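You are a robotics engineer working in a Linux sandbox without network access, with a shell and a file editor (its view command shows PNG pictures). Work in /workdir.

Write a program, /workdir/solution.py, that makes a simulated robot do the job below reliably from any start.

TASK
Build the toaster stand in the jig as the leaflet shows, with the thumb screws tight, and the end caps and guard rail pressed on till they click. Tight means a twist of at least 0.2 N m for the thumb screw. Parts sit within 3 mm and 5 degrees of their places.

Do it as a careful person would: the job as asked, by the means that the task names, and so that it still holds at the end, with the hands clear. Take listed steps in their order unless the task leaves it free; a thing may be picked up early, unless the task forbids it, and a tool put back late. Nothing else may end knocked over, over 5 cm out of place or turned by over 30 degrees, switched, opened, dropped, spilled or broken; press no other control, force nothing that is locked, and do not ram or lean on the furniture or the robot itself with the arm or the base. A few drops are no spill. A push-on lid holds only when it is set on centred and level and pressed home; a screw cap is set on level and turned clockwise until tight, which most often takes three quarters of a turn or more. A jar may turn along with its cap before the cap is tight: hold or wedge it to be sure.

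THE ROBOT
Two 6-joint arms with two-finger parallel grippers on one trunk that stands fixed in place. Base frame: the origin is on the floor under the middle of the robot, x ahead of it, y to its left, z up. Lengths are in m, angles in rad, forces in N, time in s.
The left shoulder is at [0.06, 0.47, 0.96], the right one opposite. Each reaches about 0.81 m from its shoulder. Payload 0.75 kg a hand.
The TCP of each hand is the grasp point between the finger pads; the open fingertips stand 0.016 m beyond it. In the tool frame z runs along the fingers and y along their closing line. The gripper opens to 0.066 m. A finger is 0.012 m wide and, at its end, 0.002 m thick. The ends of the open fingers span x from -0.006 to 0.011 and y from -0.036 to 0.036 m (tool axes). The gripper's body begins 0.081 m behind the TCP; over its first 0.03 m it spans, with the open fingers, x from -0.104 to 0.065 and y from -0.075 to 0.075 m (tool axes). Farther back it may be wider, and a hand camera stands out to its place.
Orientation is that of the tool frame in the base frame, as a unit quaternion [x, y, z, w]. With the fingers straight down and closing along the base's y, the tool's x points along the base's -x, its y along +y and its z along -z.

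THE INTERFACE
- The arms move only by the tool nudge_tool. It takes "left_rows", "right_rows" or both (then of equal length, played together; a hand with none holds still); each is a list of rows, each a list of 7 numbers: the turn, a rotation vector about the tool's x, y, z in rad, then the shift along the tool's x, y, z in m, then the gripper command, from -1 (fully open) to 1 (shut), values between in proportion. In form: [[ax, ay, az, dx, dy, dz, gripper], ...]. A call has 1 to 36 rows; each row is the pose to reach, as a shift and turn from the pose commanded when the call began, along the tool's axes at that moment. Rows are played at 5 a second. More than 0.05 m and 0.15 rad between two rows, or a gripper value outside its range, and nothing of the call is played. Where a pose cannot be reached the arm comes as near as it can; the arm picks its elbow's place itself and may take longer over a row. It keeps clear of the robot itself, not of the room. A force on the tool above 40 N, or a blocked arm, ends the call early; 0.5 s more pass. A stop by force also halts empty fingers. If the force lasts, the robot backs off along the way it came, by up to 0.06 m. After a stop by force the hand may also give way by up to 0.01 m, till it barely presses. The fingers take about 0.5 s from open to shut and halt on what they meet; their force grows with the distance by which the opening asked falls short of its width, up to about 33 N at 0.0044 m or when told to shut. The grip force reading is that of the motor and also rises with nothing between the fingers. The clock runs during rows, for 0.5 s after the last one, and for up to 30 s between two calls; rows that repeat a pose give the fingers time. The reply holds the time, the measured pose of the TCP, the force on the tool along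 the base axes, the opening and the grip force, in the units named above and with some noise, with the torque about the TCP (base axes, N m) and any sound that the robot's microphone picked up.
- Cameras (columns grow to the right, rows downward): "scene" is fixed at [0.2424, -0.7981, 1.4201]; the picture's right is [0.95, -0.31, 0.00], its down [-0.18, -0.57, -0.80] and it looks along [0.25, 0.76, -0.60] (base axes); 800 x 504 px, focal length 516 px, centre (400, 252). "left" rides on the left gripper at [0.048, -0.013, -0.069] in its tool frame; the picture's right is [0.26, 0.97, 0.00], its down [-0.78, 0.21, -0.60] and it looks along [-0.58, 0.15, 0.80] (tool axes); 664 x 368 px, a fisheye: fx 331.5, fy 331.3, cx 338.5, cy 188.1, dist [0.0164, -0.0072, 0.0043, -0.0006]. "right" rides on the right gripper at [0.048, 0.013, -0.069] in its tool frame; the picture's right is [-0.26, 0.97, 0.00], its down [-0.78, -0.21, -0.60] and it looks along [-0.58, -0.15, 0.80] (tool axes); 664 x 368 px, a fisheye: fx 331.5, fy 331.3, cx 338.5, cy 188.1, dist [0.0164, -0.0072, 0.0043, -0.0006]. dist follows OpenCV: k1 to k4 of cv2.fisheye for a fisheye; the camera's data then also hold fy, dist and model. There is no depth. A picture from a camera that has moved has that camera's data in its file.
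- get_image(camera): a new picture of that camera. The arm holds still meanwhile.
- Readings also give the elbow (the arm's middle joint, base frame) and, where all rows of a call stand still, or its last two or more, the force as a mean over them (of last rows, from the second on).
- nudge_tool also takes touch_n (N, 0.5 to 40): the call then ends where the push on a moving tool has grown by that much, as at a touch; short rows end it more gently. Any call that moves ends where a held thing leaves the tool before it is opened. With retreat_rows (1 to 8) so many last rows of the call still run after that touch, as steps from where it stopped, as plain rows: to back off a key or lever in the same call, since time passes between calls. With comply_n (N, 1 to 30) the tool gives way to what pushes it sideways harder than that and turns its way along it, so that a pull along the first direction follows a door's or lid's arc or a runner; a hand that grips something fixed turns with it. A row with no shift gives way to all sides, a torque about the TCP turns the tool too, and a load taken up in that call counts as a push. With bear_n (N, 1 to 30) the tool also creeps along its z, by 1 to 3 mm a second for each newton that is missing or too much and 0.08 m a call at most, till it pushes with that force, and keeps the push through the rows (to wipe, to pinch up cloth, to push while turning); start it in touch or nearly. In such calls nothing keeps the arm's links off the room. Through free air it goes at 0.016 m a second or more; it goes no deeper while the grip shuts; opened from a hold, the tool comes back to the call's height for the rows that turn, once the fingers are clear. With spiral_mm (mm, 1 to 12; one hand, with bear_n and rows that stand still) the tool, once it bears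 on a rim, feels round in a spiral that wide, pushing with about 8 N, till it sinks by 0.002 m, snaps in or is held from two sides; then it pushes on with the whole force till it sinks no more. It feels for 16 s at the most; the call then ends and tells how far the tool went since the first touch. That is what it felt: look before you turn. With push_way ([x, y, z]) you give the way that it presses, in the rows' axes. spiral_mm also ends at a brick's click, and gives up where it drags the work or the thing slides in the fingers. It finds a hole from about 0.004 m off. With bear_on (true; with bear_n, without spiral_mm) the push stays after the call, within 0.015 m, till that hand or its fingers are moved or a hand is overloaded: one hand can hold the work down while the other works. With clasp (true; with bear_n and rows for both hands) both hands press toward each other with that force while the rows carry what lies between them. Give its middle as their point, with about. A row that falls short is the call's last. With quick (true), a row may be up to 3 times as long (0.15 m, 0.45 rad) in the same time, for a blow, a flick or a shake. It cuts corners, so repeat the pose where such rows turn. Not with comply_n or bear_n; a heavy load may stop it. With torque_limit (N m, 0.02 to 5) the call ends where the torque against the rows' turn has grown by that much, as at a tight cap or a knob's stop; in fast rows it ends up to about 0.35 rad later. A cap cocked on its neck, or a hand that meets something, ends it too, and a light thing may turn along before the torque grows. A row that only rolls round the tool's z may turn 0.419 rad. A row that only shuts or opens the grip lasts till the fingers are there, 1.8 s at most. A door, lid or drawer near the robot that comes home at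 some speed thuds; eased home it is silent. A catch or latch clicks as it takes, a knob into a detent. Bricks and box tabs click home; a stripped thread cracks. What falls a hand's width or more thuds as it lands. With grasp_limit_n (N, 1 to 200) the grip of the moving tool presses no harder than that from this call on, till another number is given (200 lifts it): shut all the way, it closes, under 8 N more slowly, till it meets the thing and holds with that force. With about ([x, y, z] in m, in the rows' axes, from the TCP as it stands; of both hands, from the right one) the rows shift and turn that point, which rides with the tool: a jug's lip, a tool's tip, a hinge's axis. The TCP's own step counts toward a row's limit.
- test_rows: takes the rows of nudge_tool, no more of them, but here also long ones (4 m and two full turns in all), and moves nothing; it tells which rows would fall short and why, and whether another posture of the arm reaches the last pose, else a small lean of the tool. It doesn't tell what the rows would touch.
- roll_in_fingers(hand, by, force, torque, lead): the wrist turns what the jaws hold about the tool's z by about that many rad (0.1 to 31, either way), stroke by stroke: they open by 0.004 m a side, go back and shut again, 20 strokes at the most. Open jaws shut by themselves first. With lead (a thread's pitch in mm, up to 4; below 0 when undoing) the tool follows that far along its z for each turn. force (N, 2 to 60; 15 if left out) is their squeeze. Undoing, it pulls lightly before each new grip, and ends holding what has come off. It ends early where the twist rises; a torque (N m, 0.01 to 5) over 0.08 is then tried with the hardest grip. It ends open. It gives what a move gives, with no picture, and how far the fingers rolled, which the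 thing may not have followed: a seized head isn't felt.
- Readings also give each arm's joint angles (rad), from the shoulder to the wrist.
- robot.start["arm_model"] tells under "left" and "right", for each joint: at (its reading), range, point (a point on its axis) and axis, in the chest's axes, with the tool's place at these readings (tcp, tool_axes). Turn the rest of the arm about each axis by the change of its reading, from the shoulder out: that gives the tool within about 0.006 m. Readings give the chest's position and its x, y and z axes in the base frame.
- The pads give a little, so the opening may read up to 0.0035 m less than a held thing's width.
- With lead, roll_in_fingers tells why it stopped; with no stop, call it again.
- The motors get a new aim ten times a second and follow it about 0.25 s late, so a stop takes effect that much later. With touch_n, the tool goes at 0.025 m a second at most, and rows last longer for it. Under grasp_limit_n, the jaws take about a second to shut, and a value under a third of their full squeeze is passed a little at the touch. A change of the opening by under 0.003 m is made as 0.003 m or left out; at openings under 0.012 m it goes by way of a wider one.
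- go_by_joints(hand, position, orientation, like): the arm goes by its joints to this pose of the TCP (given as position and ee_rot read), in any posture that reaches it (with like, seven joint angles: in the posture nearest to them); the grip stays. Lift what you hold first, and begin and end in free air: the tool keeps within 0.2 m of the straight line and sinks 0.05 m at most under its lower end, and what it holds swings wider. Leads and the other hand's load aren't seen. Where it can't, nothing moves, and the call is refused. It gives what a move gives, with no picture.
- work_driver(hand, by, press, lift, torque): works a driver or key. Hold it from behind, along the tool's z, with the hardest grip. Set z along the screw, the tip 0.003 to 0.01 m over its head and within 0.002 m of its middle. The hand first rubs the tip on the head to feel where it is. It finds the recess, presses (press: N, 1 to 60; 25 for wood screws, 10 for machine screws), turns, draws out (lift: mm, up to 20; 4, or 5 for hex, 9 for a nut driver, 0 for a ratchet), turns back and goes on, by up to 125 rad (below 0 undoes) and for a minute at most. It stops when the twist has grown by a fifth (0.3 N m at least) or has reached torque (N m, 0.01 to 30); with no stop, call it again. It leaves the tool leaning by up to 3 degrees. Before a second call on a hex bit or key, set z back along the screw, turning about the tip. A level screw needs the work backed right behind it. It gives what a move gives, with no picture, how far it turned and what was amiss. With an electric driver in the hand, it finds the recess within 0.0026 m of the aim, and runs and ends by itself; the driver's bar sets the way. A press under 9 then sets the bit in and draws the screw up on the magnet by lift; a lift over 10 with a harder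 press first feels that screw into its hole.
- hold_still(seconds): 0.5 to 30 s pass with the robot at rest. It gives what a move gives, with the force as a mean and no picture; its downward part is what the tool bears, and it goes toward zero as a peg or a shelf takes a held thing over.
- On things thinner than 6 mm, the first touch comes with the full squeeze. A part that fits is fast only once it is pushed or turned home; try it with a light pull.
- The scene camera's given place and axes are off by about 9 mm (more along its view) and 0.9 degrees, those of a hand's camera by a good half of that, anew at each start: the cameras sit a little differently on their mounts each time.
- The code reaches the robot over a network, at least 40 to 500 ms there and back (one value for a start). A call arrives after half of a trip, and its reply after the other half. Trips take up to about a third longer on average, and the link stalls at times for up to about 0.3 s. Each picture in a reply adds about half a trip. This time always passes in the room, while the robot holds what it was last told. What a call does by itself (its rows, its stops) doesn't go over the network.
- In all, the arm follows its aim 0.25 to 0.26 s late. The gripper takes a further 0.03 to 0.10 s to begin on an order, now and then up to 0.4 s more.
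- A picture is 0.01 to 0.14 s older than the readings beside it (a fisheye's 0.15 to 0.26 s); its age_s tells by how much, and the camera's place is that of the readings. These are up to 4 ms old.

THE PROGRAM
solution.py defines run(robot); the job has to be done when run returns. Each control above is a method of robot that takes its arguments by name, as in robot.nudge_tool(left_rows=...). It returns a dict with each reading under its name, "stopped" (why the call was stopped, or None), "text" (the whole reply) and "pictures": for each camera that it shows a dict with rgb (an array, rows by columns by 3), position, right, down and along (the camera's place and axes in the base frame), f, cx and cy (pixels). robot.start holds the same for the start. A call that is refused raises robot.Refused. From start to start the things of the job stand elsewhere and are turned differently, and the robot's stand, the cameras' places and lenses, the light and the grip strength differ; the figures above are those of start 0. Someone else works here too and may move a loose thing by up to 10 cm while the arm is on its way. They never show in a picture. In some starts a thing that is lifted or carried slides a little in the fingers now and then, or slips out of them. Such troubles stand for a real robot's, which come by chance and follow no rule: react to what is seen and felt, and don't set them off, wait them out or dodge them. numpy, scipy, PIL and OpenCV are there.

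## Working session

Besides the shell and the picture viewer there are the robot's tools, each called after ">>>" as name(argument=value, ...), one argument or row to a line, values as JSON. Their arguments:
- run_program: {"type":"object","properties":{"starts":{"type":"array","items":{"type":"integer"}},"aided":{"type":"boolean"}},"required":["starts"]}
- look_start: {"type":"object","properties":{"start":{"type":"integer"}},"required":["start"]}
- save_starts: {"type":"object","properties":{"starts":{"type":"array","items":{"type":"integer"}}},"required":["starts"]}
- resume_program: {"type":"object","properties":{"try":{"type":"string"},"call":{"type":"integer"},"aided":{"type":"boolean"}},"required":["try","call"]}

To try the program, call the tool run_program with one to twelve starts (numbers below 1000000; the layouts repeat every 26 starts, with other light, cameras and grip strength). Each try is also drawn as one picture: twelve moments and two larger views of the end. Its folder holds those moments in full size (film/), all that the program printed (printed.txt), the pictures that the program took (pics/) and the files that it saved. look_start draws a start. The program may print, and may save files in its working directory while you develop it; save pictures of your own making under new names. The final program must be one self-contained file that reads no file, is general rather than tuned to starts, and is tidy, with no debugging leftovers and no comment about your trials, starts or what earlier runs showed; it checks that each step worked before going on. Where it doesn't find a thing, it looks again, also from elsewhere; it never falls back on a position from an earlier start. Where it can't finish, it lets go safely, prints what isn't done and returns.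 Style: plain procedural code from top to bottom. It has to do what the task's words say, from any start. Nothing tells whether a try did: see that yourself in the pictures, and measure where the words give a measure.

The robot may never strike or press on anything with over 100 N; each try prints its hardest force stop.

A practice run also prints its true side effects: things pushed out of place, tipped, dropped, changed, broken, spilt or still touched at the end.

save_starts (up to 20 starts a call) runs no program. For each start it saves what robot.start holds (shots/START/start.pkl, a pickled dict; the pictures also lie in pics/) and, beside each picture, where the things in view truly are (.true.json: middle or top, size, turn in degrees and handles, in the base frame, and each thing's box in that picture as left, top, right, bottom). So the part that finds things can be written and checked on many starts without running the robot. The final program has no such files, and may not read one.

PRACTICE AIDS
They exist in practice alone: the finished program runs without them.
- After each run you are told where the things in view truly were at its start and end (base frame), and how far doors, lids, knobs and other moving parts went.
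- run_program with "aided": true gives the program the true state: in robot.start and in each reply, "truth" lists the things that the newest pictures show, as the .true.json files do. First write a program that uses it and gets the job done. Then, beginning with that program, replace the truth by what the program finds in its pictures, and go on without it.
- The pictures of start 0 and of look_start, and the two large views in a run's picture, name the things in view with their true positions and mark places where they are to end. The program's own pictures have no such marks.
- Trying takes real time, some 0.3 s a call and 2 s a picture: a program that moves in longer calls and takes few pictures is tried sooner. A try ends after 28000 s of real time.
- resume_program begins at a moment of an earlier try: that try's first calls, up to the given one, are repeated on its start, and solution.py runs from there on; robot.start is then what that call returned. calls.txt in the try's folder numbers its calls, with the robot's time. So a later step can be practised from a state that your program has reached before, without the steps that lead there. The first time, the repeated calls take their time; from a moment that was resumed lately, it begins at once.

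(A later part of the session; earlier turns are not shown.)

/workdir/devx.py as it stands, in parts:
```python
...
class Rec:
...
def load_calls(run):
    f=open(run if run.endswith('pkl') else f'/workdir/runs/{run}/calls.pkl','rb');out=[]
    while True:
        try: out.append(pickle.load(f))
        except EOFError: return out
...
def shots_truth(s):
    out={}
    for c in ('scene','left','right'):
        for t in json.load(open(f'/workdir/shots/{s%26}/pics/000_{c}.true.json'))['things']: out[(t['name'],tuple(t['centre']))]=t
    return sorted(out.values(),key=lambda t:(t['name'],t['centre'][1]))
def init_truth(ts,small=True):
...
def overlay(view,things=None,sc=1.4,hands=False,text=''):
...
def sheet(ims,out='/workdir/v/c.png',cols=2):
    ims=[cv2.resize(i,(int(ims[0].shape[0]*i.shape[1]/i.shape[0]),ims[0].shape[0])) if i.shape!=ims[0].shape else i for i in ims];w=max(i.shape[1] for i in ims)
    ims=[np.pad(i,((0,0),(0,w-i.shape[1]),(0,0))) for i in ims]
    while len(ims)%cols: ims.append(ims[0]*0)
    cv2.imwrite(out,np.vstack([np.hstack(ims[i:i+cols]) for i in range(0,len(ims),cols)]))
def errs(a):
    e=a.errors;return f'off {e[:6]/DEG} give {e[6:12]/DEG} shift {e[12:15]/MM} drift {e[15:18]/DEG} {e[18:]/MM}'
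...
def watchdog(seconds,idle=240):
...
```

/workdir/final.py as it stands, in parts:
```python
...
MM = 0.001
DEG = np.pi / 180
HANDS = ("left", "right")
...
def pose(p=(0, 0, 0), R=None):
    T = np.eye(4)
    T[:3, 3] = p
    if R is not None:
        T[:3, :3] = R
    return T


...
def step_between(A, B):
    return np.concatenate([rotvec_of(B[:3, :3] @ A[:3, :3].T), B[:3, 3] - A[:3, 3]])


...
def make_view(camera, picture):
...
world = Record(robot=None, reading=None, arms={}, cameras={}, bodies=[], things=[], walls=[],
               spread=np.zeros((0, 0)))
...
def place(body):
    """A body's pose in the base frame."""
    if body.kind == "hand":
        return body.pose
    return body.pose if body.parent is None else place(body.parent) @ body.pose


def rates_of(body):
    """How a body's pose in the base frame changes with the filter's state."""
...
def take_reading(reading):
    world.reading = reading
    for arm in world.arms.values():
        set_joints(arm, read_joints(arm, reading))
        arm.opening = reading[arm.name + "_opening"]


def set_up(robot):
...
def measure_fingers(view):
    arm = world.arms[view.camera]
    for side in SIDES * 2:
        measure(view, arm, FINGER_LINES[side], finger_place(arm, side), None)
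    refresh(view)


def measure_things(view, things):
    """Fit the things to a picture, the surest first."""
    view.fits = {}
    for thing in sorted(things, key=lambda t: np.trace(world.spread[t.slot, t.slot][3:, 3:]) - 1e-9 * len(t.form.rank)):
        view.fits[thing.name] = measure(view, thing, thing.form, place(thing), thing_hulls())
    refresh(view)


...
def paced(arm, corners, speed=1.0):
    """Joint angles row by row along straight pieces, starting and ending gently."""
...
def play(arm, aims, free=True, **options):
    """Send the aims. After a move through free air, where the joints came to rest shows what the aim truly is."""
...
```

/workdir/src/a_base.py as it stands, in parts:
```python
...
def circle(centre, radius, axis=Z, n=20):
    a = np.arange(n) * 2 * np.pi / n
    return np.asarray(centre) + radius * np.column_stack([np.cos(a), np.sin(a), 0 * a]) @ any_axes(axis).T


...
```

```bash
cd /workdir; cut -c1-260 runs/009_start1/log.txt; cut -c1-260 runs/009_start14/log.txt | tail -52
```

```text
miss [-1.6 -8.2 -8.9 -2.8  4.   3. ]
miss [ 0.4 -3.9 -4.7  3.7 -3.6 -4.9]
miss [ 0.4  1.9 -7.9  3.5  5.8  3.4]
miss [-1.2 -5.4  5.   2.6  0.4 -5. ]
---- 35 0 0 0.2599905619991123 [ 0.7  0.9  0.9 -0.   1.3  0.1]
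z30 tip [-47.8 -58.8] [35.9 35.9 35.9] miss [ -0.8  -0.9 -20.6  -1.6  16.8   1.5] F [8.4 7.8 0.1] M [-2.   0.9  0.5] None []
z22 tip [-51.6 -61.4] [17.9 17.9 17.9] miss [ -0.9  -0.7  15.7   0.4 -12.5   1.8] F [2.7 2.5 3.3] M [-2.8  1.7  0.4] None []
z16 tip [-52.1 -61.9] [14.3 14.4 14.3] miss [-1.  -2.6 11.   0.5 -1.  -5.7] F [-13.6 -12.    2.6] M [-1.1  1.7 -0.3] None []
z12 tip [-48.7 -59.6] [12.3 12.3 12.3] miss [ -1.    6.  -13.1  -1.2   7.2   3.1] F [-13.7 -13.    3.1] M [-0.1  1.   0.1] None []
z9 tip [-51.3 -57.9] [7.7 7.6 7.7] miss [ 4.  -1.1  4.5 -0.7 -8.6  4.5] F [15.8 14.  -4.2] M [-2.5  1.8 -0.1] None []
z6 tip [-51.1 -57.6] [7.3 7.3 7.4] miss [-0.  -0.9  2.9  0.2 -3.1  1.8] F [15.8 13.5 -4.5] M [-2.7  2.   0. ] None []
z4 tip [-51.  -57.5] [7.6 7.5 7.6] miss [ 0.1 -0.5  0.1  0.   0.4  1.8] F [ 2.1  1.3 -3. ] M [-1.   0.2  0. ] None []
z2 tip [-50.1 -56.9] [7.9 7.8 8. ] miss [-0.2 -0.6  0.2 -0.3 -0.8  1.8] F [ 8.1  7.2 -1.8] M [-2.8  1.7  0.1] None []
z0 tip [-49.7 -56.5] [8.  7.9 8.1] miss [-0.1 -0.1 -0.3  0.4  0.6  1.7] F [ 5.7  4.7 -0.9] M [-2.4  2.   0.1] None []
z-2 tip [-49.3 -56. ] [7.1 6.9 7.2] miss [ 0.3 -0.3  4.2 -0.2 -4.2  2. ] F [ 9.7  9.  -0.6] M [-2.5  2.2  0. ] None []
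z-4 tip [-49.  -55.8] [6.4 6.1 6.5] miss [ 0.1 -0.1  2.7 -0.3 -5.6  2.2] F [9.1 7.7 0.1] M [-2.6  2.2  0.3] None []
z-7 tip [-49.4 -56. ] [4.6 4.4 4.8] miss [ 0.2 -0.4  7.  -0.  -8.   2.3] F [7.3 7.  1.2] M [-2.6  2.   0.2] None []
z-10 tip [-49.  -55.4] [4.5 4.2 4.7] miss [ 0.3 -5.2  4.5 -0.1 -3.6  2.6] F [-1.2 -0.9  3. ] M [-2.8  2.   0.2] None []
z-14 tip [-48.1 -54.5] [2.1 1.7 2.3] miss [  0.2  -9.7   8.2   0.1 -13.7   1.5] F [2.5 1.8 4.2] M [-2.6  2.4  0.1] None []
z-18 tip [-48.8 -55.4] [-3.1 -3.4 -2.9] miss [-0.5 -8.   8.6  0.1 -4.3  1.3] F [-3.3 -3.6  5.1] M [-1.9  2.8  0. ] None []
up tip [-50.6 -60.9] [28.6 28.6 28.6] miss [-0.9 -3.3 11.4 -0.5 -9.4 -2.8] F [ 3.1  1.8 -7. ] M [ 2.4 -1.6 -0.3] None []
same tip [-50.4 -60.5] [29.2 29.2 29.2] miss [ 0.3 -0.1  2.7  0.1 -3.   0.1] F [ 3.1  2.6 -7.1] M [ 2.  -1.4 -0.4] None []
same tip [-50.1 -60.4] [29.7 29.6 29.7] miss [ 0.  -0.7  2.4 -0.4 -3.2  0.1] F [ 3.1  3.2 -6.6] M [ 2.4 -1.2 -0.2] None []
same tip [-50.1 -60.4] [30.2 30.1 30.2] miss [ 0.  -1.   2.7 -0.  -2.8 -0. ] F [ 3.7  3.5 -6.1] M [ 2.  -1.1 -0.3] None []
touch tip [-50.2 -60.2] [30.7 30.6 30.7] miss [ -0.9 -87.9  -3.7   0.8  87.6  -4.6] F [-3.  -3.3  0.3] M [-1.4  0.5  0. ] stopped in row 1 (right hand): the force on the tool changed by as much as was asked; the commanded pose now lies on the row's line, as fa
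same tip [-50. -60.] [30.6 30.6 30.7] miss [ 0.  -6.2 -2.5  0.  -1.3 -1.9] F [1.  1.2 0.9] M [-2.6  1.9 -0.2] None []
up tip [-49.9 -61.7] [30.8 30.8 30.8] miss [ -0.5 -11.3  -1.8  -5.6   1.6   7.1] F [-11.8 -11.8  -0.4] M [ 1.9 -2.7  0.1] None []
near tip [-47.5 -56.5] [10.9 10.8 11. ] miss [  1.8  -5.7 -12.9  -1.1   4.    1.3] F [-4.  -3.7  4.1] M [-3.2  1.4  0.8] None []
bear tip [-45.7 -55.3] [-4.2 -4.5 -4.1] miss [ -0.4  21.7   1.7  -0.2 -39.1  -0.5] F [-1.9 -1.8 13.7] M [-1.7  1.8 -0.2] None []
same tip [-45.7 -55.3] [-4.2 -4.5 -4.1] miss [  0.    0.    0.   -0.2 -33.1   0. ] F [-3.4 -3.  17.2] M [-2.   2.5  0.3] None []
up tip [-52.8 -61. ] [-4.3 -4.2 -4.4] miss [  0.2  13.1  16.4  -0.1 -59.9  -2. ] F [ 7.7  6.7 -1.7] M [ 2.4 -2.  -0.3] None []
up2 tip [-52.7 -61.9] [22.5 22.7 22.4] miss [ -0.4  25.   11.8   0.8 -22.1   2.5] F [-0.7  0.  -6.8] M [ 1.7 -3.   0.4] None []
---- 35 40 0 -0.007885964735266981 [ 0.8  0.6  1.8 -0.8  0.1  0.8]
---- 35 30 90 0.2661698438546446 [ 0.7  0.6  1.6 -0.2  0.4 -1.4]
z30 tip [-50.6 -60.7] [28.6 28.6 28.6] miss [-0.8  1.3  2.4 -1.4 -2.   3.3] F [-7.2 -7.1  3.9] M [-2.9  1.8 -0.1] None []
z22 tip [-50.4 -60.2] [20.7 20.7 20.7] miss [-0.5  2.1  1.  -0.2 -2.4  5.2] F [-7.3 -7.7  4.7] M [-2.3  2.6 -0.7] None []
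z16 tip [-50.3 -58.6] [17.3 17.2 17.3] miss [  0.   -1.9  -0.4  11.6  -2.  -10.5] F [-6.8 -6.5  4.3] M [-2.9  2.1 -0.2] None []
z12 tip [-50.7 -59.2] [11.9 11.9 11.9] miss [ -0.1   0.3  -0.7  10.6   0.2 -10.8] F [-6.2 -6.1  4.5] M [-2.2  2.2 -0.9] None []
z9 tip [-49.8 -59.5] [9.2 9.3 9.2] miss [-0.  -0.   0.8 -2.8 -3.3 -2.2] F [1.6 1.1 4.2] M [-1.   1.5 -0.6] None []
z6 tip [-50.2 -60.2] [6.  6.  5.9] miss [-0.3 -0.6  0.9 -1.8  0.4  0.9] F [1.9 1.1 4.5] M [-2.3  2.2 -0.7] None []
z4 tip [-50.5 -60.4] [3.8 3.8 3.8] miss [ 0.1 -0.8  0.2 -3.2  1.7  2.9] F [0.8 0.6 4.5] M [-2.5  3.1 -0.7] None []
z2 tip [-50.4 -60.4] [3.8 3.9 3.8] miss [ 0.3 -5.1 -0.2 -3.6  5.6  2.6] F [-4.2 -4.1 10.5] M [-4.2  8.1 -0.2] None []
z0 tip [-50.2 -60.3] [3.8 3.9 3.8] miss [-0.  -9.5  0.1 -1.3  8.3  1.6] F [-6.8 -6.9 13.8] M [-6.8 11.3  0. ] None []
z-2 tip [-49.9 -60. ] [4. 4. 4.] miss [  0.2 -13.7  -0.7  -2.   11.3  -0.2] F [-8.6 -9.  17.6] M [-8.8 14.3  0.5] None []
z-4 tip [-49.  -59.8] [4.2 4.2 4.1] miss [ -0.4 -17.3  -1.7  -3.5  13.5  -2.3] F [-10.7 -10.6  21. ] M [-10.5  17.6   0.8] None []
z-7 tip [-47.  -59.5] [5.4 5.5 5.4] miss [ -1.9 -24.4  -1.4  -3.9  13.3  -5.3] F [ -9.7 -10.4  22.9] M [-11.6  20.1   1.7] None []
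z-10 tip [-43.3 -59.2] [6.2 6.3 6.1] miss [ -5.3 -27.5  -7.3  -6.4  14.2  -8.7] F [ -8.9 -10.5  25.5] M [-12.3  21.7   1.9] None []
z-14 tip [-38.8 -59.1] [7.7 7.9 7.7] miss [-10.6 -34.6  -7.4  -4.9  10.1 -16.7] F [ -7.8 -10.2  28.2] M [-13.7  23.8   2.7] None []
z-18 tip [-34.8 -58.9] [8.4 8.6 8.3] miss [-14.8 -39.9 -11.   -9.3   6.5 -19. ] F [-5.9 -9.4 30.7] M [-14.8  25.3   3.3] None []
up tip [-50.2 -61.3] [27.3 27.4 27.3] miss [ -0.2   4.5   1.4 -15.4  -2.   13.9] F [ 9.1  8.4 -7.4] M [ 2.  -2.5  0.9] None []
same tip [-50.3 -61.3] [27.4 27.5 27.4] miss [ 0.2  1.4  0.1 -6.1 -0.   5.6] F [ 7.8  7.2 -7.6] M [ 1.8 -2.2  0.9] None []
same tip [-50.3 -61.3] [27.6 27.7 27.6] miss [ 0.   1.1  0.  -6.1  0.2  5.6] F [ 6.6  5.4 -7.1] M [ 1.8 -2.1  0.6] None []
same tip [-50.4 -61.3] [27.9 27.9 27.8] miss [ 0.1  0.3  0.5 -6.   0.2  5.6] F [ 6.   5.2 -6.8] M [ 1.6 -2.2  1.1] None []
---- 0 45 0 0.4993757725912421 [ 0.9  0.7  1.6 -1.2  0.7  1.8]
z30 tip [-51.7 -58.9] [29.1 22.5 33.4] miss [  2.    0.4  -0.4   7.4  -1.3 -11.1] F [-4.2 -3.6  4.7] M [-1.8 -0.6 -2.8] None []
z22 tip [-49.4 -58.3] [21.8 15.2 26. ] miss [  0.3   4.3 -10.   10.3   1.9  -9.1] F [-6.9 -8.   4.8] M [-1.   0.  -2.2] None []
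z16 tip [-48.4 -58.2] [20.9 14.2 25.2] miss [ 0.5 -5.4 -5.8  1.5  5.3  4.7] F [0.6 1.1 7.1] M [ 0.6  4.6 -1.1] None []
z12 tip [-48.4 -57. ] [20.1 13.4 24.4] miss [  2.  -12.   -2.8  -4.1   4.6  -2.5] F [-1.   0.7 13.4] M [-0.6 10.7 -1. ] None []
z9 tip [-48.1 -56.2] [19.3 12.6 23.6] miss [  0.5 -18.5   1.4  -8.1  -2.8  -1. ] F [-2.9 -1.9 19.4] M [-0.3 17.4  0.9] None []
z6 tip [-48.1 -56.1] [19.3 12.6 23.6] miss [  0.1 -14.7   0.4   3.3  -0.2  -7.9] F [-5.1 -4.3 22.6] M [ 0.4 19.1  0.8] None []
z4 tip [-47.8 -55.5] [19.4 12.6 23.7] miss [  0.5 -18.7   0.4  -0.8  -0.6 -13.1] F [-6.2 -4.8 25.7] M [ 0.9 21.8  2.7] None []
z2 tip [-47.7 -55.1] [19.4 12.6 23.7] miss [  0.7 -23.3   0.7  -0.8  -1.  -16.9] F [-8.1 -7.2 28.3] M [ 0.8 22.6  3.4] None []
z0 tip [-47.4 -54.8] [19.3 12.5 23.6] miss [  0.9 -27.1  -0.5  -0.1  -0.2 -21.5] F [-12.  -11.4  31.3] M [ 1.  24.3  4.4] None []
z-2 tip [-47.3 -54. ] [21.1 14.3 25.5] miss [  2.4 -34.5  -1.1   5.3   3.6 -38.4] F [-14.1 -14.1  33.8] M [ 2.5 11.2  5.3] stopped in row 3 (right hand): the force on the tool passed its limit at 40 N (the readings are from after the stop); the commanded pose 
up tip [-47.3 -55.4] [37.7 30.9 42. ] miss [ 0.  -9.1 -7.  -8.4 -4.1  9.2] F [ 8.2 11.  -9. ] M [0.8 0.  1.9] None ['stops so far: 1, the hardest at 40 N']
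same tip [-47.1 -55.9] [38.2 31.5 42.5] miss [-0.9 -1.8 -1.5 -3.1 -1.9  4. ] F [ 7.6 10.6 -8.8] M [ 0.3 -0.3  1.8] None ['stops so far: 1, the hardest at 40 N']
same tip [-47.1 -56.1] [38.4 31.6 42.7] miss [-0.2 -0.5 -1.1 -3.1 -1.7  4. ] F [ 7.3 10.1 -8.2] M [ 0.6 -0.2  1.7] None ['stops so far: 1, the hardest at 40 N']
same tip [-47.1 -56.3] [38.5 31.8 42.8] miss [-0.2 -0.7 -0.3 -3.2 -1.9  4. ] F [ 6.8  9.8 -8.2] M [ 0.3 -0.3  1.5] None ['stops so far: 1, the hardest at 40 N']
z12 tip [-50.  -62.5] [11.5 11.6 11.4] miss [-3.1  2.1 -2.4 -2.5  7.2  0.5] F [-10.8  -7.1   6. ] M [ 0.3 -2.6  1.2] None []
z9 tip [-49.8 -62.1] [11.4 11.5 11.4] miss [-3.4 -3.3 -2.7 -0.9 11.1 -1.9] F [-5.3 -4.3  9.2] M [-2.6  2.4  0. ] None []
z6 tip [-49.3 -61.5] [11.5 11.5 11.5] miss [-1.  -6.9 -1.7  0.4  7.6 -0. ] F [-2.4 -2.8 13.2] M [-2.6  3.3 -0.2] None []
z4 tip [-49.2 -61.5] [11.5 11.5 11.5] miss [ -1.1 -10.7  -1.4  -0.   10.5  -0. ] F [-6.7 -5.1 15.9] M [-2.4  3.4  0. ] None []
z2 tip [-49.2 -61.5] [11.4 11.4 11.4] miss [ -1.1 -14.3  -1.6   0.   14.2   0. ] F [-9.1 -6.2 19.1] M [-2.4  3.8  0.1] None []
z0 tip [-49.1 -61.5] [11.4 11.4 11.4] miss [ -1.2 -17.9  -1.9  -0.   18.   -0. ] F [-10.3  -6.8  20.8] M [-2.2  3.8  0. ] None []
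z-2 tip [-49.  -61.5] [11.4 11.4 11.4] miss [ -1.2 -22.2  -1.1  -0.2  20.6   0.1] F [-7.9 -5.6 25.1] M [-2.8  4.8 -0.3] None []
z-4 tip [-49.  -61.5] [11.4 11.4 11.4] miss [ -1.2 -26.   -1.1   0.   24.4   0. ] F [-15.4  -9.6  27.6] M [-2.7  4.   0.1] None []
z-7 tip [-48.9 -61.5] [11.4 11.4 11.4] miss [ -1.3 -31.9  -0.5  -0.   29.   -0. ] F [-18.5 -12.   31.6] M [-2.8  5.3 -0.1] None []
z-10 tip [-49.5 -59.2] [11.4 11.4 11.4] miss [  2.4 -37.4  -0.8   1.5  32.1   1.6] F [3.7 3.3 1.3] M [-0.7  1.3 -0.4] stopped in row 2 (right hand): the force on the tool passed its limit at 40 N (the readings are from after the stop); the commanded pose is no
up tip [-45.  -58.7] [38.9 38.7 39. ] miss [ -2.4 -10.8 -11.8  -0.1   4.2  -3.6] F [ 3.3  2.3 -7.2] M [ 1.4 -2.8 -0.2] None ['stops so far: 1, the hardest at 40 N']
same tip [-44.8 -58.7] [39.4 39.3 39.5] miss [-0.1 -0.6 -0.8 -0.3  0.8 -0. ] F [ 3.2  2.3 -7. ] M [ 1.4 -2.  -0.2] None ['stops so far: 1, the hardest at 40 N']
same tip [-44.6 -58.7] [39.8 39.6 39.9] miss [-0.3 -0.1 -1.1 -0.4  0.9 -0.1] F [ 3.3  2.3 -6.9] M [ 1.2 -2.   0.1] None ['stops so far: 1, the hardest at 40 N']
same tip [-44.4 -58.7] [40.2 40.1 40.4] miss [-0.  -0.8 -0.  -0.4  0.  -0. ] F [ 3.8  2.3 -6.8] M [ 0.8 -2.2 -0.1] None ['stops so far: 1, the hardest at 40 N']
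touch tip [-44.2 -58.6] [40.5 40.3 40.6] miss [  -2.9 -104.9  -19.2   -0.4  103.2   -3.8] F [-1.7 -0.2 -1.2] M [ 0.6 -1.4 -0.3] stopped in row 1 (right hand): the force on the tool changed by as much as was asked; the commanded pose now lies on the row's line,
same tip [-44.3 -58.6] [40.5 40.3 40.6] miss [ 0.1 -5.6 -1.9  0.   0.1  0. ] F [ 1.1  1.2 -0.2] M [-0.2  0.4  0.2] None ['stops so far: 1, the hardest at 40 N']
up tip [-47.  -59.2] [36.7 36.5 36.8] miss [ -1.  -18.8  -0.7   4.5  -7.9  -2. ] F [-5.6 -2.1  2.9] M [ 0.7 -3.   0.2] None ['stops so far: 1, the hardest at 40 N']
near tip [-47.5 -60.4] [11.8 11.7 11.8] miss [ -2.7 -15.8   2.1  -0.7   1.7   1.6] F [-0.2  0.4  8.9] M [-0.6  3.7 -0.5] None ['stops so far: 1, the hardest at 40 N']
bear tip [-46.4 -59.9] [11.9 11.7 12. ] miss [-1.1 -6.6  0.2 -0.6 -4.6  2.4] F [-5.8 -3.5 17.3] M [-0.6  2.2 -0.4] None ['stops so far: 1, the hardest at 40 N']
same tip [-46.4 -59.9] [11.9 11.7 12. ] miss [-1.1 -6.6  0.   0.   0.   0. ] F [-6.6 -4.3 17.5] M [-0.3  2.4 -0.1] None ['stops so far: 1, the hardest at 40 N']
up tip [-52.8 -63.1] [11.8 11.9 11.7] miss [ -0.6   0.4  -0.4   0.4 -20.   -0.3] F [ 8.4  4.8 -1.8] M [ 1.5 -2.3  0.5] None ['stops so far: 1, the hardest at 40 N']
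up2 tip [-52.6 -61. ] [33.3 33.5 33.2] miss [ 1.3 16.2 -6.9 -1.2  9.8  2.6] F [ 3.6  1.8 -7.6] M [ 1.3 -2.2  0. ] None ['stops so far: 1, the hardest at 40 N']
---- 35 40 0 -0.06817957271705917 [ 0.5  0.5  2.   1.8  0.1 -1.9]
---- 35 30 90 0.12298835819034978 [ 0.5  0.6  1.8  0.2  0.3 -1.9]
z30 tip [-49.6 -59.7] [30.5 30.5 30.4] miss [ -0.4  -0.4   0.1   8.3  -2.8 -13.4] F [-7.2 -2.9  4.3] M [-1.8  2.1  0.8] None ['stops so far: 1, the hardest at 40 N']
z22 tip [-49.6 -60.6] [22.4 22.5 22.4] miss [ -0.1  -0.4  -4.2 -21.3   7.4  23. ] F [-7.1 -4.4  4.2] M [-0.4  2.7  0.1] None ['stops so far: 1, the hardest at 40 N']
z16 tip [-49.9 -60.2] [16.5 16.5 16.5] miss [  1.7  -1.2  -1.6 -28.4   3.2  32.2] F [1.4 0.5 4.4] M [-1.4  2.8  1. ] None ['stops so far: 1, the hardest at 40 N']
z12 tip [-50.4 -60.4] [11.6 11.6 11.5] miss [  1.6   0.1   0.1 -25.3   1.2  29.1] F [0.4 0.2 4.3] M [-1.5  2.5  1. ] None ['stops so far: 1, the hardest at 40 N']
z9 tip [-49.9 -58.5] [9.2 9.2 9.2] miss [  0.8   0.6   0.3  26.8  -4.8 -29.1] F [-6.5 -3.   5.4] M [-1.2  2.4  1.1] None ['stops so far: 1, the hardest at 40 N']
z6 tip [-48.7 -57.9] [9.3 9.3 9.3] miss [  0.3  -5.2  -0.5  10.7  -1.9 -14.2] F [-8.3 -3.9  9.2] M [-0.7  1.4  0.6] None ['stops so far: 1, the hardest at 40 N']
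z4 tip [-47.7 -57.5] [9.1 9.2 9.1] miss [  0.2  -8.1  -1.1   9.9  -3.  -10.1] F [-8.  -3.8 11. ] M [-1.7  1.9  0.6] None ['stops so far: 1, the hardest at 40 N']
z2 tip [-46.6 -56.8] [9.3 9.3 9.3] miss [ -0.  -11.1  -2.7  11.4  -1.6 -15.6] F [-10.5  -4.7  13.4] M [-1.5  1.9  0.8] None ['stops so far: 1, the hardest at 40 N']
z0 tip [-46.  -56.6] [9.3 9.3 9.3] miss [ -0.1 -15.5   0.1   9.5  -1.1 -14.4] F [-9.3 -3.9 14.3] M [-1.8  1.5  0.6] None ['stops so far: 1, the hardest at 40 N']
z-2 tip [-44.7 -55.9] [9.2 9.3 9.2] miss [ -0.2 -17.5  -3.6  12.6  -0.1 -16.4] F [-9.8 -4.3 16.3] M [-1.8  1.4  0.6] None ['stops so far: 1, the hardest at 40 N']
z-4 tip [-43.8 -55.3] [8.9 9.  8.9] miss [  0.3 -20.2  -0.3  18.4  -3.1 -24. ] F [-10.7  -5.7  19.1] M [-2.4  0.4  0.5] None ['stops so far: 1, the hardest at 40 N']
z-7 tip [-43.  -54.7] [9.1 9.2 9.1] miss [  0.5 -26.6  -1.2  11.7  -1.1 -14.9] F [-13.8  -7.1  22.6] M [-2.5  0.6  0.1] None ['stops so far: 1, the hardest at 40 N']
z-10 tip [-41.5 -54. ] [9.3 9.3 9.2] miss [  0.4 -31.9  -1.9  16.2  -1.7 -19.5] F [-14.8  -7.7  25.2] M [-2.3  0.5  0.2] None ['stops so far: 1, the hardest at 40 N']
z-14 tip [-39.5 -53.2] [9.2 9.3 9.2] miss [  0.3 -38.4  -2.3  23.4  -4.1 -27. ] F [-17.2  -9.2  31.8] M [-15.9   9.9  -3.1] None ['stops so far: 1, the hardest at 40 N']
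z-18 tip [-39.7 -52.6] [9.3 9.4 9.3] miss [ -0.3 -48.8   0.6  30.4   4.2 -34. ] F [-18.1 -10.4  36.1] M [-3.7  3.2 -2.3] stopped in row 3 (right hand): the force on the tool passed its limit at 42 N (the readings are from after the stop); the commanded pose is
up tip [-45.8 -58.3] [37.  37.1 37. ] miss [  1.9  -9.2  -6.5 -25.6  -3.7  23.8] F [ 9.   3.8 -8.5] M [ 1.6 -2.6 -1. ] None ['stops so far: 2, the hardest at 42 N']
same tip [-45.9 -58.3] [37.1 37.2 37.1] miss [ 0.7 -0.4 -2.3 -5.3 -1.4  3.9] F [ 8.6  4.3 -8.3] M [ 1.5 -2.1 -0.3] None ['stops so far: 2, the hardest at 42 N']
same tip [-45.9 -58.3] [37.3 37.4 37.2] miss [ 0.8 -0.5 -2.1 -5.3 -1.2  3.9] F [ 8.   4.2 -8.4] M [ 1.5 -2.1 -0.9] None ['stops so far: 2, the hardest at 42 N']
same tip [-46.  -58.4] [37.5 37.5 37.4] miss [ 0.6 -0.6 -1.6 -5.3 -1.1  3.9] F [ 7.6  4.1 -8. ] M [ 1.1 -2.2 -0.7] None ['stops so far: 2, the hardest at 42 N']
---- 0 45 0 0.321179357680315 [ 0.7  0.6  1.9 -1.6  0.5  2.1]
z30 tip [-47.2 -58.8] [33.4 26.7 37.7] miss [-2.1 -3.  -7.3  2.8 -0.9 -4.6] F [-5.1 -5.5  5.8] M [1.7 2.6 2.5] None ['stops so far: 2, the hardest at 42 N']
z22 tip [-43.1 -59. ] [36.  29.2 40.4] miss [ -3.9 -21.3  -2.8 -21.6   9.4  16.7] F [-0.7 -2.9 18.2] M [ 3.1 18.1  2. ] None ['stops so far: 2, the hardest at 42 N']
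z16 tip [-41.  -60.2] [35.8 28.9 40.2] miss [ -9.8 -35.   -0.3 -16.    5.3  28.8] F [-3.9 -6.8 32. ] M [ 4.7 28.3  3.1] None ['stops so far: 2, the hardest at 42 N']
z12 tip [-36.1 -60.2] [35.1 28.2 39.5] miss [-16.6 -35.8 -15.6   8.4   1.9  -2.4] F [ -4.8 -11.5  38.7] M [-0.4  3.8  0.4] stopped in row 3 (right hand): the force on the tool passed its limit at 40 N (the readings are from after the stop); the commanded pose 
up tip [-48.4 -56.7] [38.8 32.1 43.1] miss [  3.4 -16.2  -1.5   2.6   1.8  -6.2] F [ 8.   5.4 -8.3] M [0.8 0.6 1.7] None ['heard: thud', 'stops so far: 3, the hardest at 42 N']
same tip [-48.5 -56.8] [39.  32.3 43.3] miss [ 0.5 -0.6 -0.   0.1  1.6  0.1] F [ 7.8  5.8 -9.2] M [0.5 0.1 1.2] None ['stops so far: 3, the hardest at 42 N']
same tip [-48.6 -56.8] [39.1 32.3 43.4] miss [ 0.1 -0.3  0.2  0.1  1.7  0. ] F [ 7.4  5.2 -8.8] M [0.1 0.5 1.4] None ['stops so far: 3, the hardest at 42 N']
same tip [-48.6 -56.8] [39.3 32.5 43.6] miss [ 0.  -0.4  0.1  0.   1.8 -0.1] F [ 7.   5.1 -8.8] M [0.5 0.5 1.4] None ['stops so far: 3, the hardest at 42 N']
```

View /workdir/runs/009_start14/film.png

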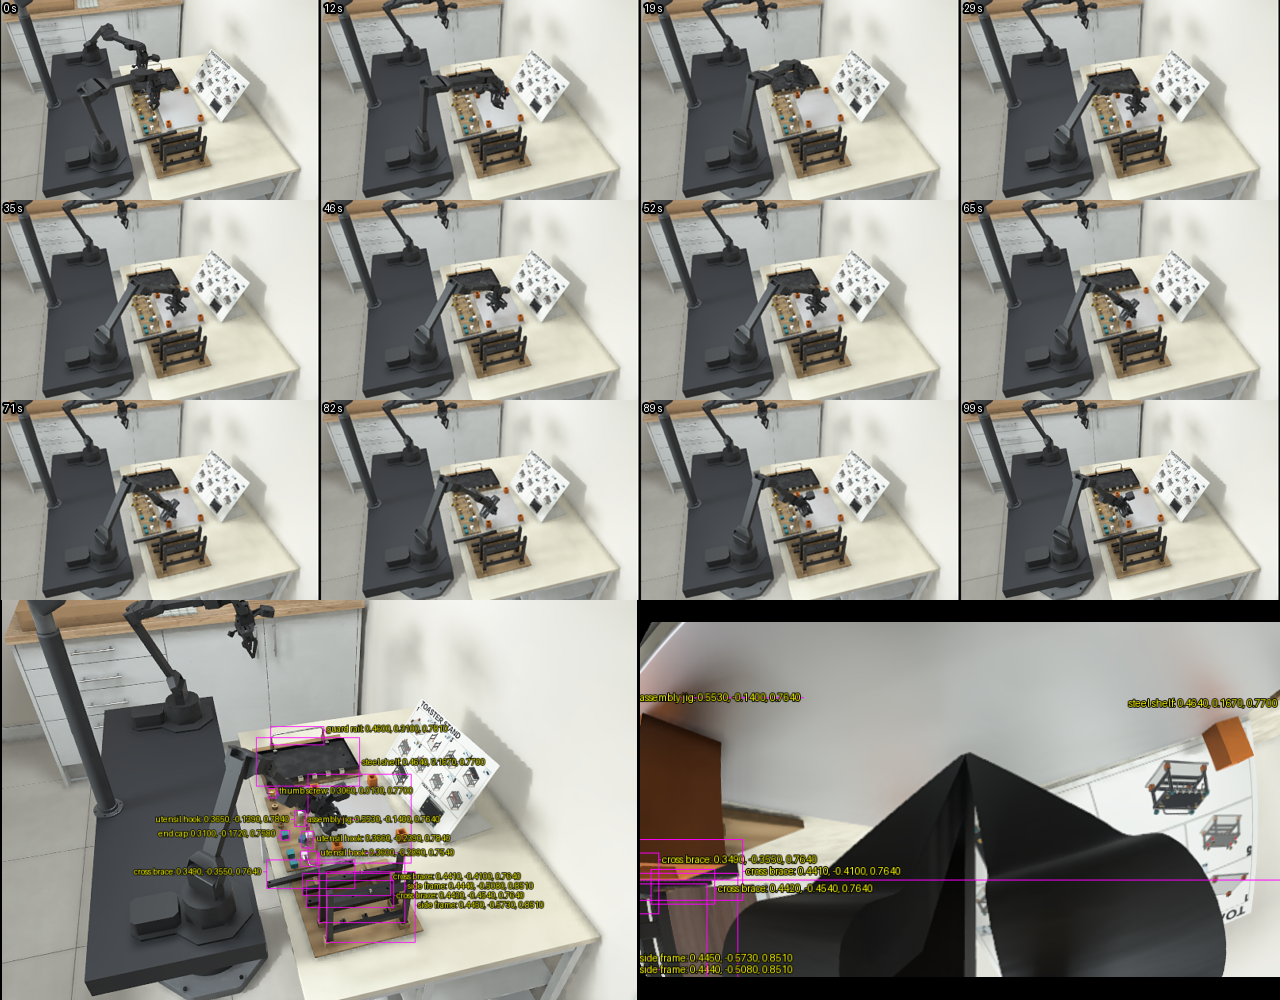

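```bash
cd /workdir; cat > t3.py <<'E'
exec(open('/workdir/final.py').read());exec(open('/workdir/devx.py').read())
np.set_printoptions(precision=2)
run=sys.argv[1];s=int(run.split('start')[1]);calls=load_calls(run)
class F: start=calls[0][2]
set_up(F);init_truth(shots_truth(s));ims=[];n=0
for h in HANDS:
    v=make_view(h,F.start['pictures'][h]);measure_fingers(v);measure_things(v,world.things)
ims.append(overlay(v,text='start',sc=1))
for k,kw,r in calls[1:]:
    if k!='get_image': take_reading(r);continue
    h=kw['camera'];v=make_view(h,r['pictures'][h]);a=world.arms[h];C0=place(world.cameras[h]);T0=a.pose.copy();t=time.time()
    measure_things(v,world.things);d=step_between(T0,a.pose);n+=1
    big=[(f,c) for f,c in v.fits.values() if c>40]
    J=rates_of(a);sd=np.sqrt(np.diag(J@world.spread@J.T))
    print(n,h,'innov',d[:3]/DEG,d[3:]/MM,'sd',sd[3:]/MM,{k:(round(f,2),c) for k,(f,c) in v.fits.items() if c>40})
    ims.append(overlay(v,text=str(n),sc=1))
for a in world.arms.values(): print(errs(a))
sheet(ims[:9],cols=3)
E
python t3.py 009_start14
cat > solution.py <<'E'
exec(open('/workdir/final.py').read());exec(open('/workdir/devx.py').read())
def run(robot):
    watchdog(900);robot=Rec(robot);set_up(robot)
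    L,R=world.arms['left'],world.arms['right'];log=[];a=R
    for q0 in ([.1,.55,1.0,.5,1.2,0],[.1,-.1,1.8,-.5,.8,.5]):
        play(a,paced(a,[a.aim,np.array(q0)]),free=False)
        for j in range(6):
            st=[.005,.006,.006,.004,.004,.004][j]
            for d in [1]*5+[-1]*10+[1]*10+[-1]*5:
                r=play(a,np.array([a.aim+d*st*np.eye(6)[j]]*2),free=False)
                log.append(dict(j=j,aim=a.aim.copy(),q=a.q.copy(),F=r['right_force'],M=r['right_wrist_torque']))
    pickle.dump(log,open('loop.pkl','wb'))
E
python fake.py 1
```

```text
1 right innov [-0.31  0.07 -0.06] [ 2.72 -3.38 -0.28] sd [0.65 0.7  0.43] {'shelf 1': (0.65, 87), 'jig 1': (0.32, 317), 'small tray 1': (0.41, 52), 'frame tray 1': (0.48, 187), 'shelf tray 1': (0.63, 48), 'brace 2': (0.53, 77), 'brace 1': (0.4, 74)}
2 right innov [0.02 0.04 0.09] [ 0.72 -0.26 -0.16] sd [0.58 0.57 0.48] {'shelf 1': (0.3, 188), 'frame 1': (0.41, 190), 'frame 2': (0.38, 164), 'jig 1': (0.35, 343), 'small tray 1': (0.45, 357), 'frame tray 1': (0.44, 197), 'hook 1': (0.41, 42), 'shelf tray 1': (0.53, 55), 'brace 2': (0.41, 134), 'brace 1': (0.44, 94), 'brace 3': (0.25, 127)}
3 right innov [-0.03 -0.31  0.13] [-1.7  -0.37 -0.28] sd [0.46 0.46 0.45] {'shelf 1': (0.41, 330), 'jig 1': (0.32, 495), 'small tray 1': (0.35, 222), 'frame tray 1': (0.54, 100), 'hook 4': (0.5, 44), 'hook 3': (0.44, 57), 'shelf tray 1': (0.31, 133)}
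4 right innov [ 0.01  0.01 -0.06] [ 0.27 -0.33 -0.5 ] sd [0.6  0.68 0.6 ] {'shelf 1': (0.46, 261), 'jig 1': (0.3, 313), 'small tray 1': (0.39, 143), 'hook 3': (0.46, 46), 'shelf tray 1': (0.41, 72)}
5 right innov [-0.02  0.06 -0.02] [-0.28  0.28 -1.33] sd [0.65 0.64 0.54] {'jig 1': (0.22, 122), 'frame tray 1': (0.45, 122)}
6 right innov [-0.02 -0.1  -0.04] [0.13 0.12 0.27] sd [0.71 0.63 0.54] {'jig 1': (0.21, 87), 'frame tray 1': (0.49, 78)}
7 right innov [ 0.01 -0.02 -0.04] [ 0.25 -0.07  0.04] sd [0.97 0.97 0.86] {'jig 1': (0.33, 78)}
8 right innov [0. 0. 0.] [0. 0. 0.] sd [1.05 1.12 0.96] {'jig 1': (0.32, 132)}
9 right innov [0.16 0.24 0.06] [-1.28 -0.07 -0.92] sd [1.33 0.99 0.79] {'jig 1': (0.31, 159), 'frame tray 1': (0.3, 90), 'brace 2': (0.26, 60)}
10 right innov [0.06 0.02 0.02] [-0.15  0.19 -0.41] sd [1.18 0.95 0.74] {'jig 1': (0.24, 258), 'frame tray 1': (0.27, 109), 'brace 2': (0.42, 57)}
off [ 0.02 -0.11 -0.06 -0.14  0.64 -1.57] give [ 0.   -0.01 -0.01 -0.   -0.    0.  ] shift [ 1.29 -0.08  1.36] drift [ 0.  0. -0.] [ 0. -0.  0.]
off [-0.72 -0.46 -0.35  1.86  0.11 -0.5 ] give [ 0.   -0.01 -0.12 -0.    0.1   0.  ] shift [-14.75   9.24   4.6 ] drift [ 0.09  0.01 -0.04] [-0.12  0.05 -0.5 ]
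calls 362
```

View /workdir/v/c.png

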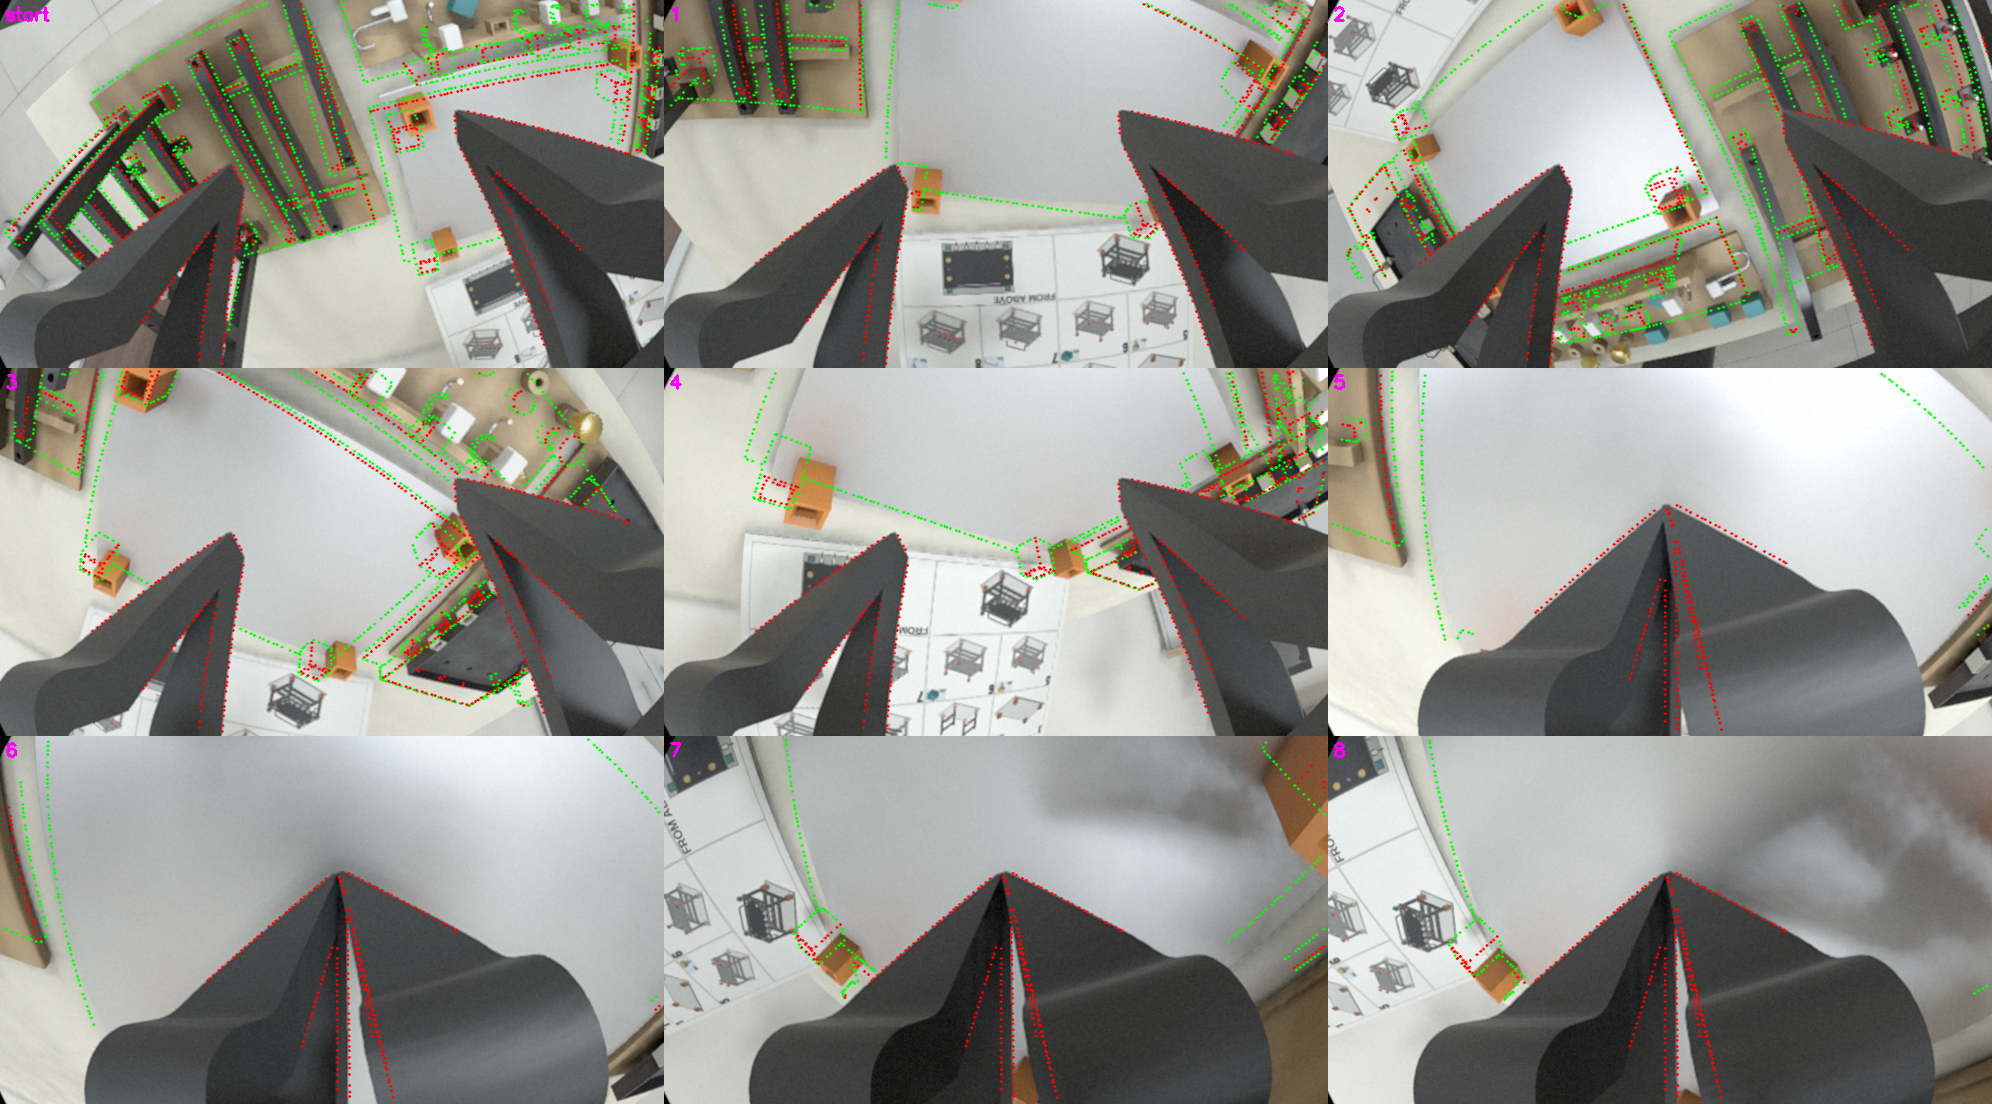

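>>> run_program(
  starts=[1,14],
)

```text
start 1: the program ran to its end; ended at 385 s after 362 calls; force stops 0; side effects: none; picture: runs/010_start1/film.png
truly, at the start (base frame, m): assembly jig middle [0.553, -0.04, 0.764], turned -90.0 degrees; side frame middle [0.468, -0.41, 0.851], turned 90.0 degrees; side frame middle [0.468, -0.475, 0.851], turned 90.0 degrees; cross brace middle [0.447, -0.261, 0.764], turned 179.0 degrees; cross brace middle [0.468, -0.312, 0.764], turned 0.0 degrees; cross brace middle [0.468, -0.356, 0.764], turned 0.0 degrees; steel shelf middle [0.473, 0.272, 0.77], turned 0.0 degrees; utensil hook middle [0.354, 0.006, 0.754], turned -161.0 degrees; utensil hook middle [0.4, 0.119, 0.749], turned -179.0 degrees; utensil hook middle [0.376, -0.194, 0.754], turned -64.0 degrees; utensil hook middle [0.344, 0.071, 0.754], turned -98.0 degrees; utensil hook middle [0.352, -0.13, 0.754], turned 75.0 degrees; guard rail middle [0.473, 0.415, 0.781], turned 0.0 degrees; thumb screw middle [0.311, 0.113, 0.77], turned -90.0 degrees; end cap middle [0.311, -0.072, 0.758], turned -90.0 degrees; thumb screw middle [0.311, 0.067, 0.77], turned -90.0 degrees
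truly, at the end (base frame, m): assembly jig middle [0.553, -0.04, 0.764], turned -90.0 degrees; side frame middle [0.468, -0.41, 0.851], turned 90.0 degrees; side frame middle [0.468, -0.475, 0.851], turned 90.0 degrees; cross brace middle [0.447, -0.261, 0.764], turned 179.0 degrees; cross brace middle [0.468, -0.312, 0.764], turned 0.0 degrees; cross brace middle [0.468, -0.356, 0.764], turned 0.0 degrees; steel shelf middle [0.473, 0.272, 0.77], turned 0.0 degrees; utensil hook middle [0.354, 0.006, 0.754], turned -161.0 degrees; utensil hook middle [0.4, 0.119, 0.749], turned -179.0 degrees; utensil hook middle [0.376, -0.194, 0.754], turned -64.0 degrees; utensil hook middle [0.344, 0.071, 0.754], turned -98.0 degrees; utensil hook middle [0.352, -0.13, 0.754], turned 75.0 degrees; guard rail middle [0.473, 0.415, 0.781], turned 0.0 degrees; thumb screw middle [0.311, 0.113, 0.77], turned -90.0 degrees; end cap middle [0.311, -0.072, 0.758], turned -90.0 degrees; thumb screw middle [0.311, 0.067, 0.77], turned -90.0 degrees

start 14: the program ran to its end; ended at 365 s after 362 calls; force stops 0; side effects: none; picture: runs/010_start14/film.png
truly, at the start (base frame, m): assembly jig middle [0.553, -0.14, 0.764], turned -90.0 degrees; side frame middle [0.444, -0.508, 0.851], turned 92.0 degrees; side frame middle [0.445, -0.573, 0.851], turned 92.0 degrees; cross brace middle [0.349, -0.355, 0.764], turned 178.0 degrees; cross brace middle [0.441, -0.41, 0.764], turned 2.0 degrees; cross brace middle [0.442, -0.454, 0.764], turned 2.0 degrees; steel shelf middle [0.464, 0.167, 0.77], turned 2.0 degrees; utensil hook middle [0.363, -0.039, 0.784], turned -89.0 degrees; utensil hook middle [0.364, -0.089, 0.784], turned -89.0 degrees;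 utensil hook middle [0.365, -0.139, 0.784], turned -89.0 degrees; utensil hook middle [0.358, -0.288, 0.754], turned 93.0 degrees; utensil hook middle [0.366, -0.239, 0.784], turned -89.0 degrees; guard rail middle [0.46, 0.31, 0.781], turned 2.0 degrees; thumb screw middle [0.305, 0.013, 0.77], turned -89.0 degrees; end cap middle [0.308, -0.172, 0.758], turned -89.0 degrees; thumb screw middle [0.274, -0.041, 0.754], turned 162.0 degrees
truly, at the end (base frame, m): assembly jig middle [0.553, -0.14, 0.764], turned -90.0 degrees; side frame middle [0.444, -0.508, 0.851], turned 92.0 degrees; side frame middle [0.445, -0.573, 0.851], turned 92.0 degrees; cross brace middle [0.349, -0.355, 0.764], turned 178.0 degrees; cross brace middle [0.441, -0.41, 0.764], turned 2.0 degrees; cross brace middle [0.442, -0.454, 0.764], turned 2.0 degrees; steel shelf middle [0.464, 0.167, 0.77], turned 2.0 degrees; utensil hook middle [0.363, -0.039, 0.784], turned -89.0 degrees; utensil hook middle [0.364, -0.089, 0.784], turned -89.0 degrees; utensil hook middle [0.365, -0.139, 0.784], turned -89.0 degrees; utensil hook middle [0.358, -0.288, 0.754], turned 93.0 degrees; utensil hook middle [0.366, -0.239, 0.784], turned -89.0 degrees; guard rail middle [0.46, 0.31, 0.781], turned 2.0 degrees; thumb screw middle [0.305, 0.013, 0.77], turned -89.0 degrees; end cap middle [0.308, -0.172, 0.758], turned -89.0 degrees; thumb screw middle [0.274, -0.041, 0.754], turned 162.0 degrees
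```

```bash
cd /workdir; cat > t5.py <<'E'
import pickle,numpy as np,cv2
im=np.full((12*95,6*300,3),255,np.uint8)
cols=[(0,0,255),(0,160,0)]
for si,s in enumerate((1,14)):
  log=pickle.load(open(f'runs/010_start{s}/loop.pkl','rb'))
  for b in range(12):
    ms=log[b*30:(b+1)*30];j=b%6
    A=np.array([m['aim'] for m in ms]);Q=np.array([m['q'] for m in ms]);F=np.array([m['F'] for m in ms])
    x=(A[:,j]-A[-1,j])*1000
    for k in range(6):
        y=((Q[:,k]-A[:,k])-(Q[:,k]-A[:,k]).mean())*1000
        pts=np.c_[k*300+150+x*4,b*95+47-y*2.5].astype(np.int32)
        cv2.polylines(im,[pts],False,cols[si],1,cv2.LINE_AA);cv2.circle(im,tuple(map(int,pts[0])),3,cols[si],-1)
        cv2.rectangle(im,(k*300,b*95),(k*300+300,b*95+95),(180,180,180) if k!=j else (0,0,0),1)
        cv2.putText(im,'%.1f'%np.ptp(y),(k*300+4,b*95+14+14*si),0,.4,cols[si])
cv2.imwrite('v/c.png',im)
E
python t5.py
```

```text
(no output)
```

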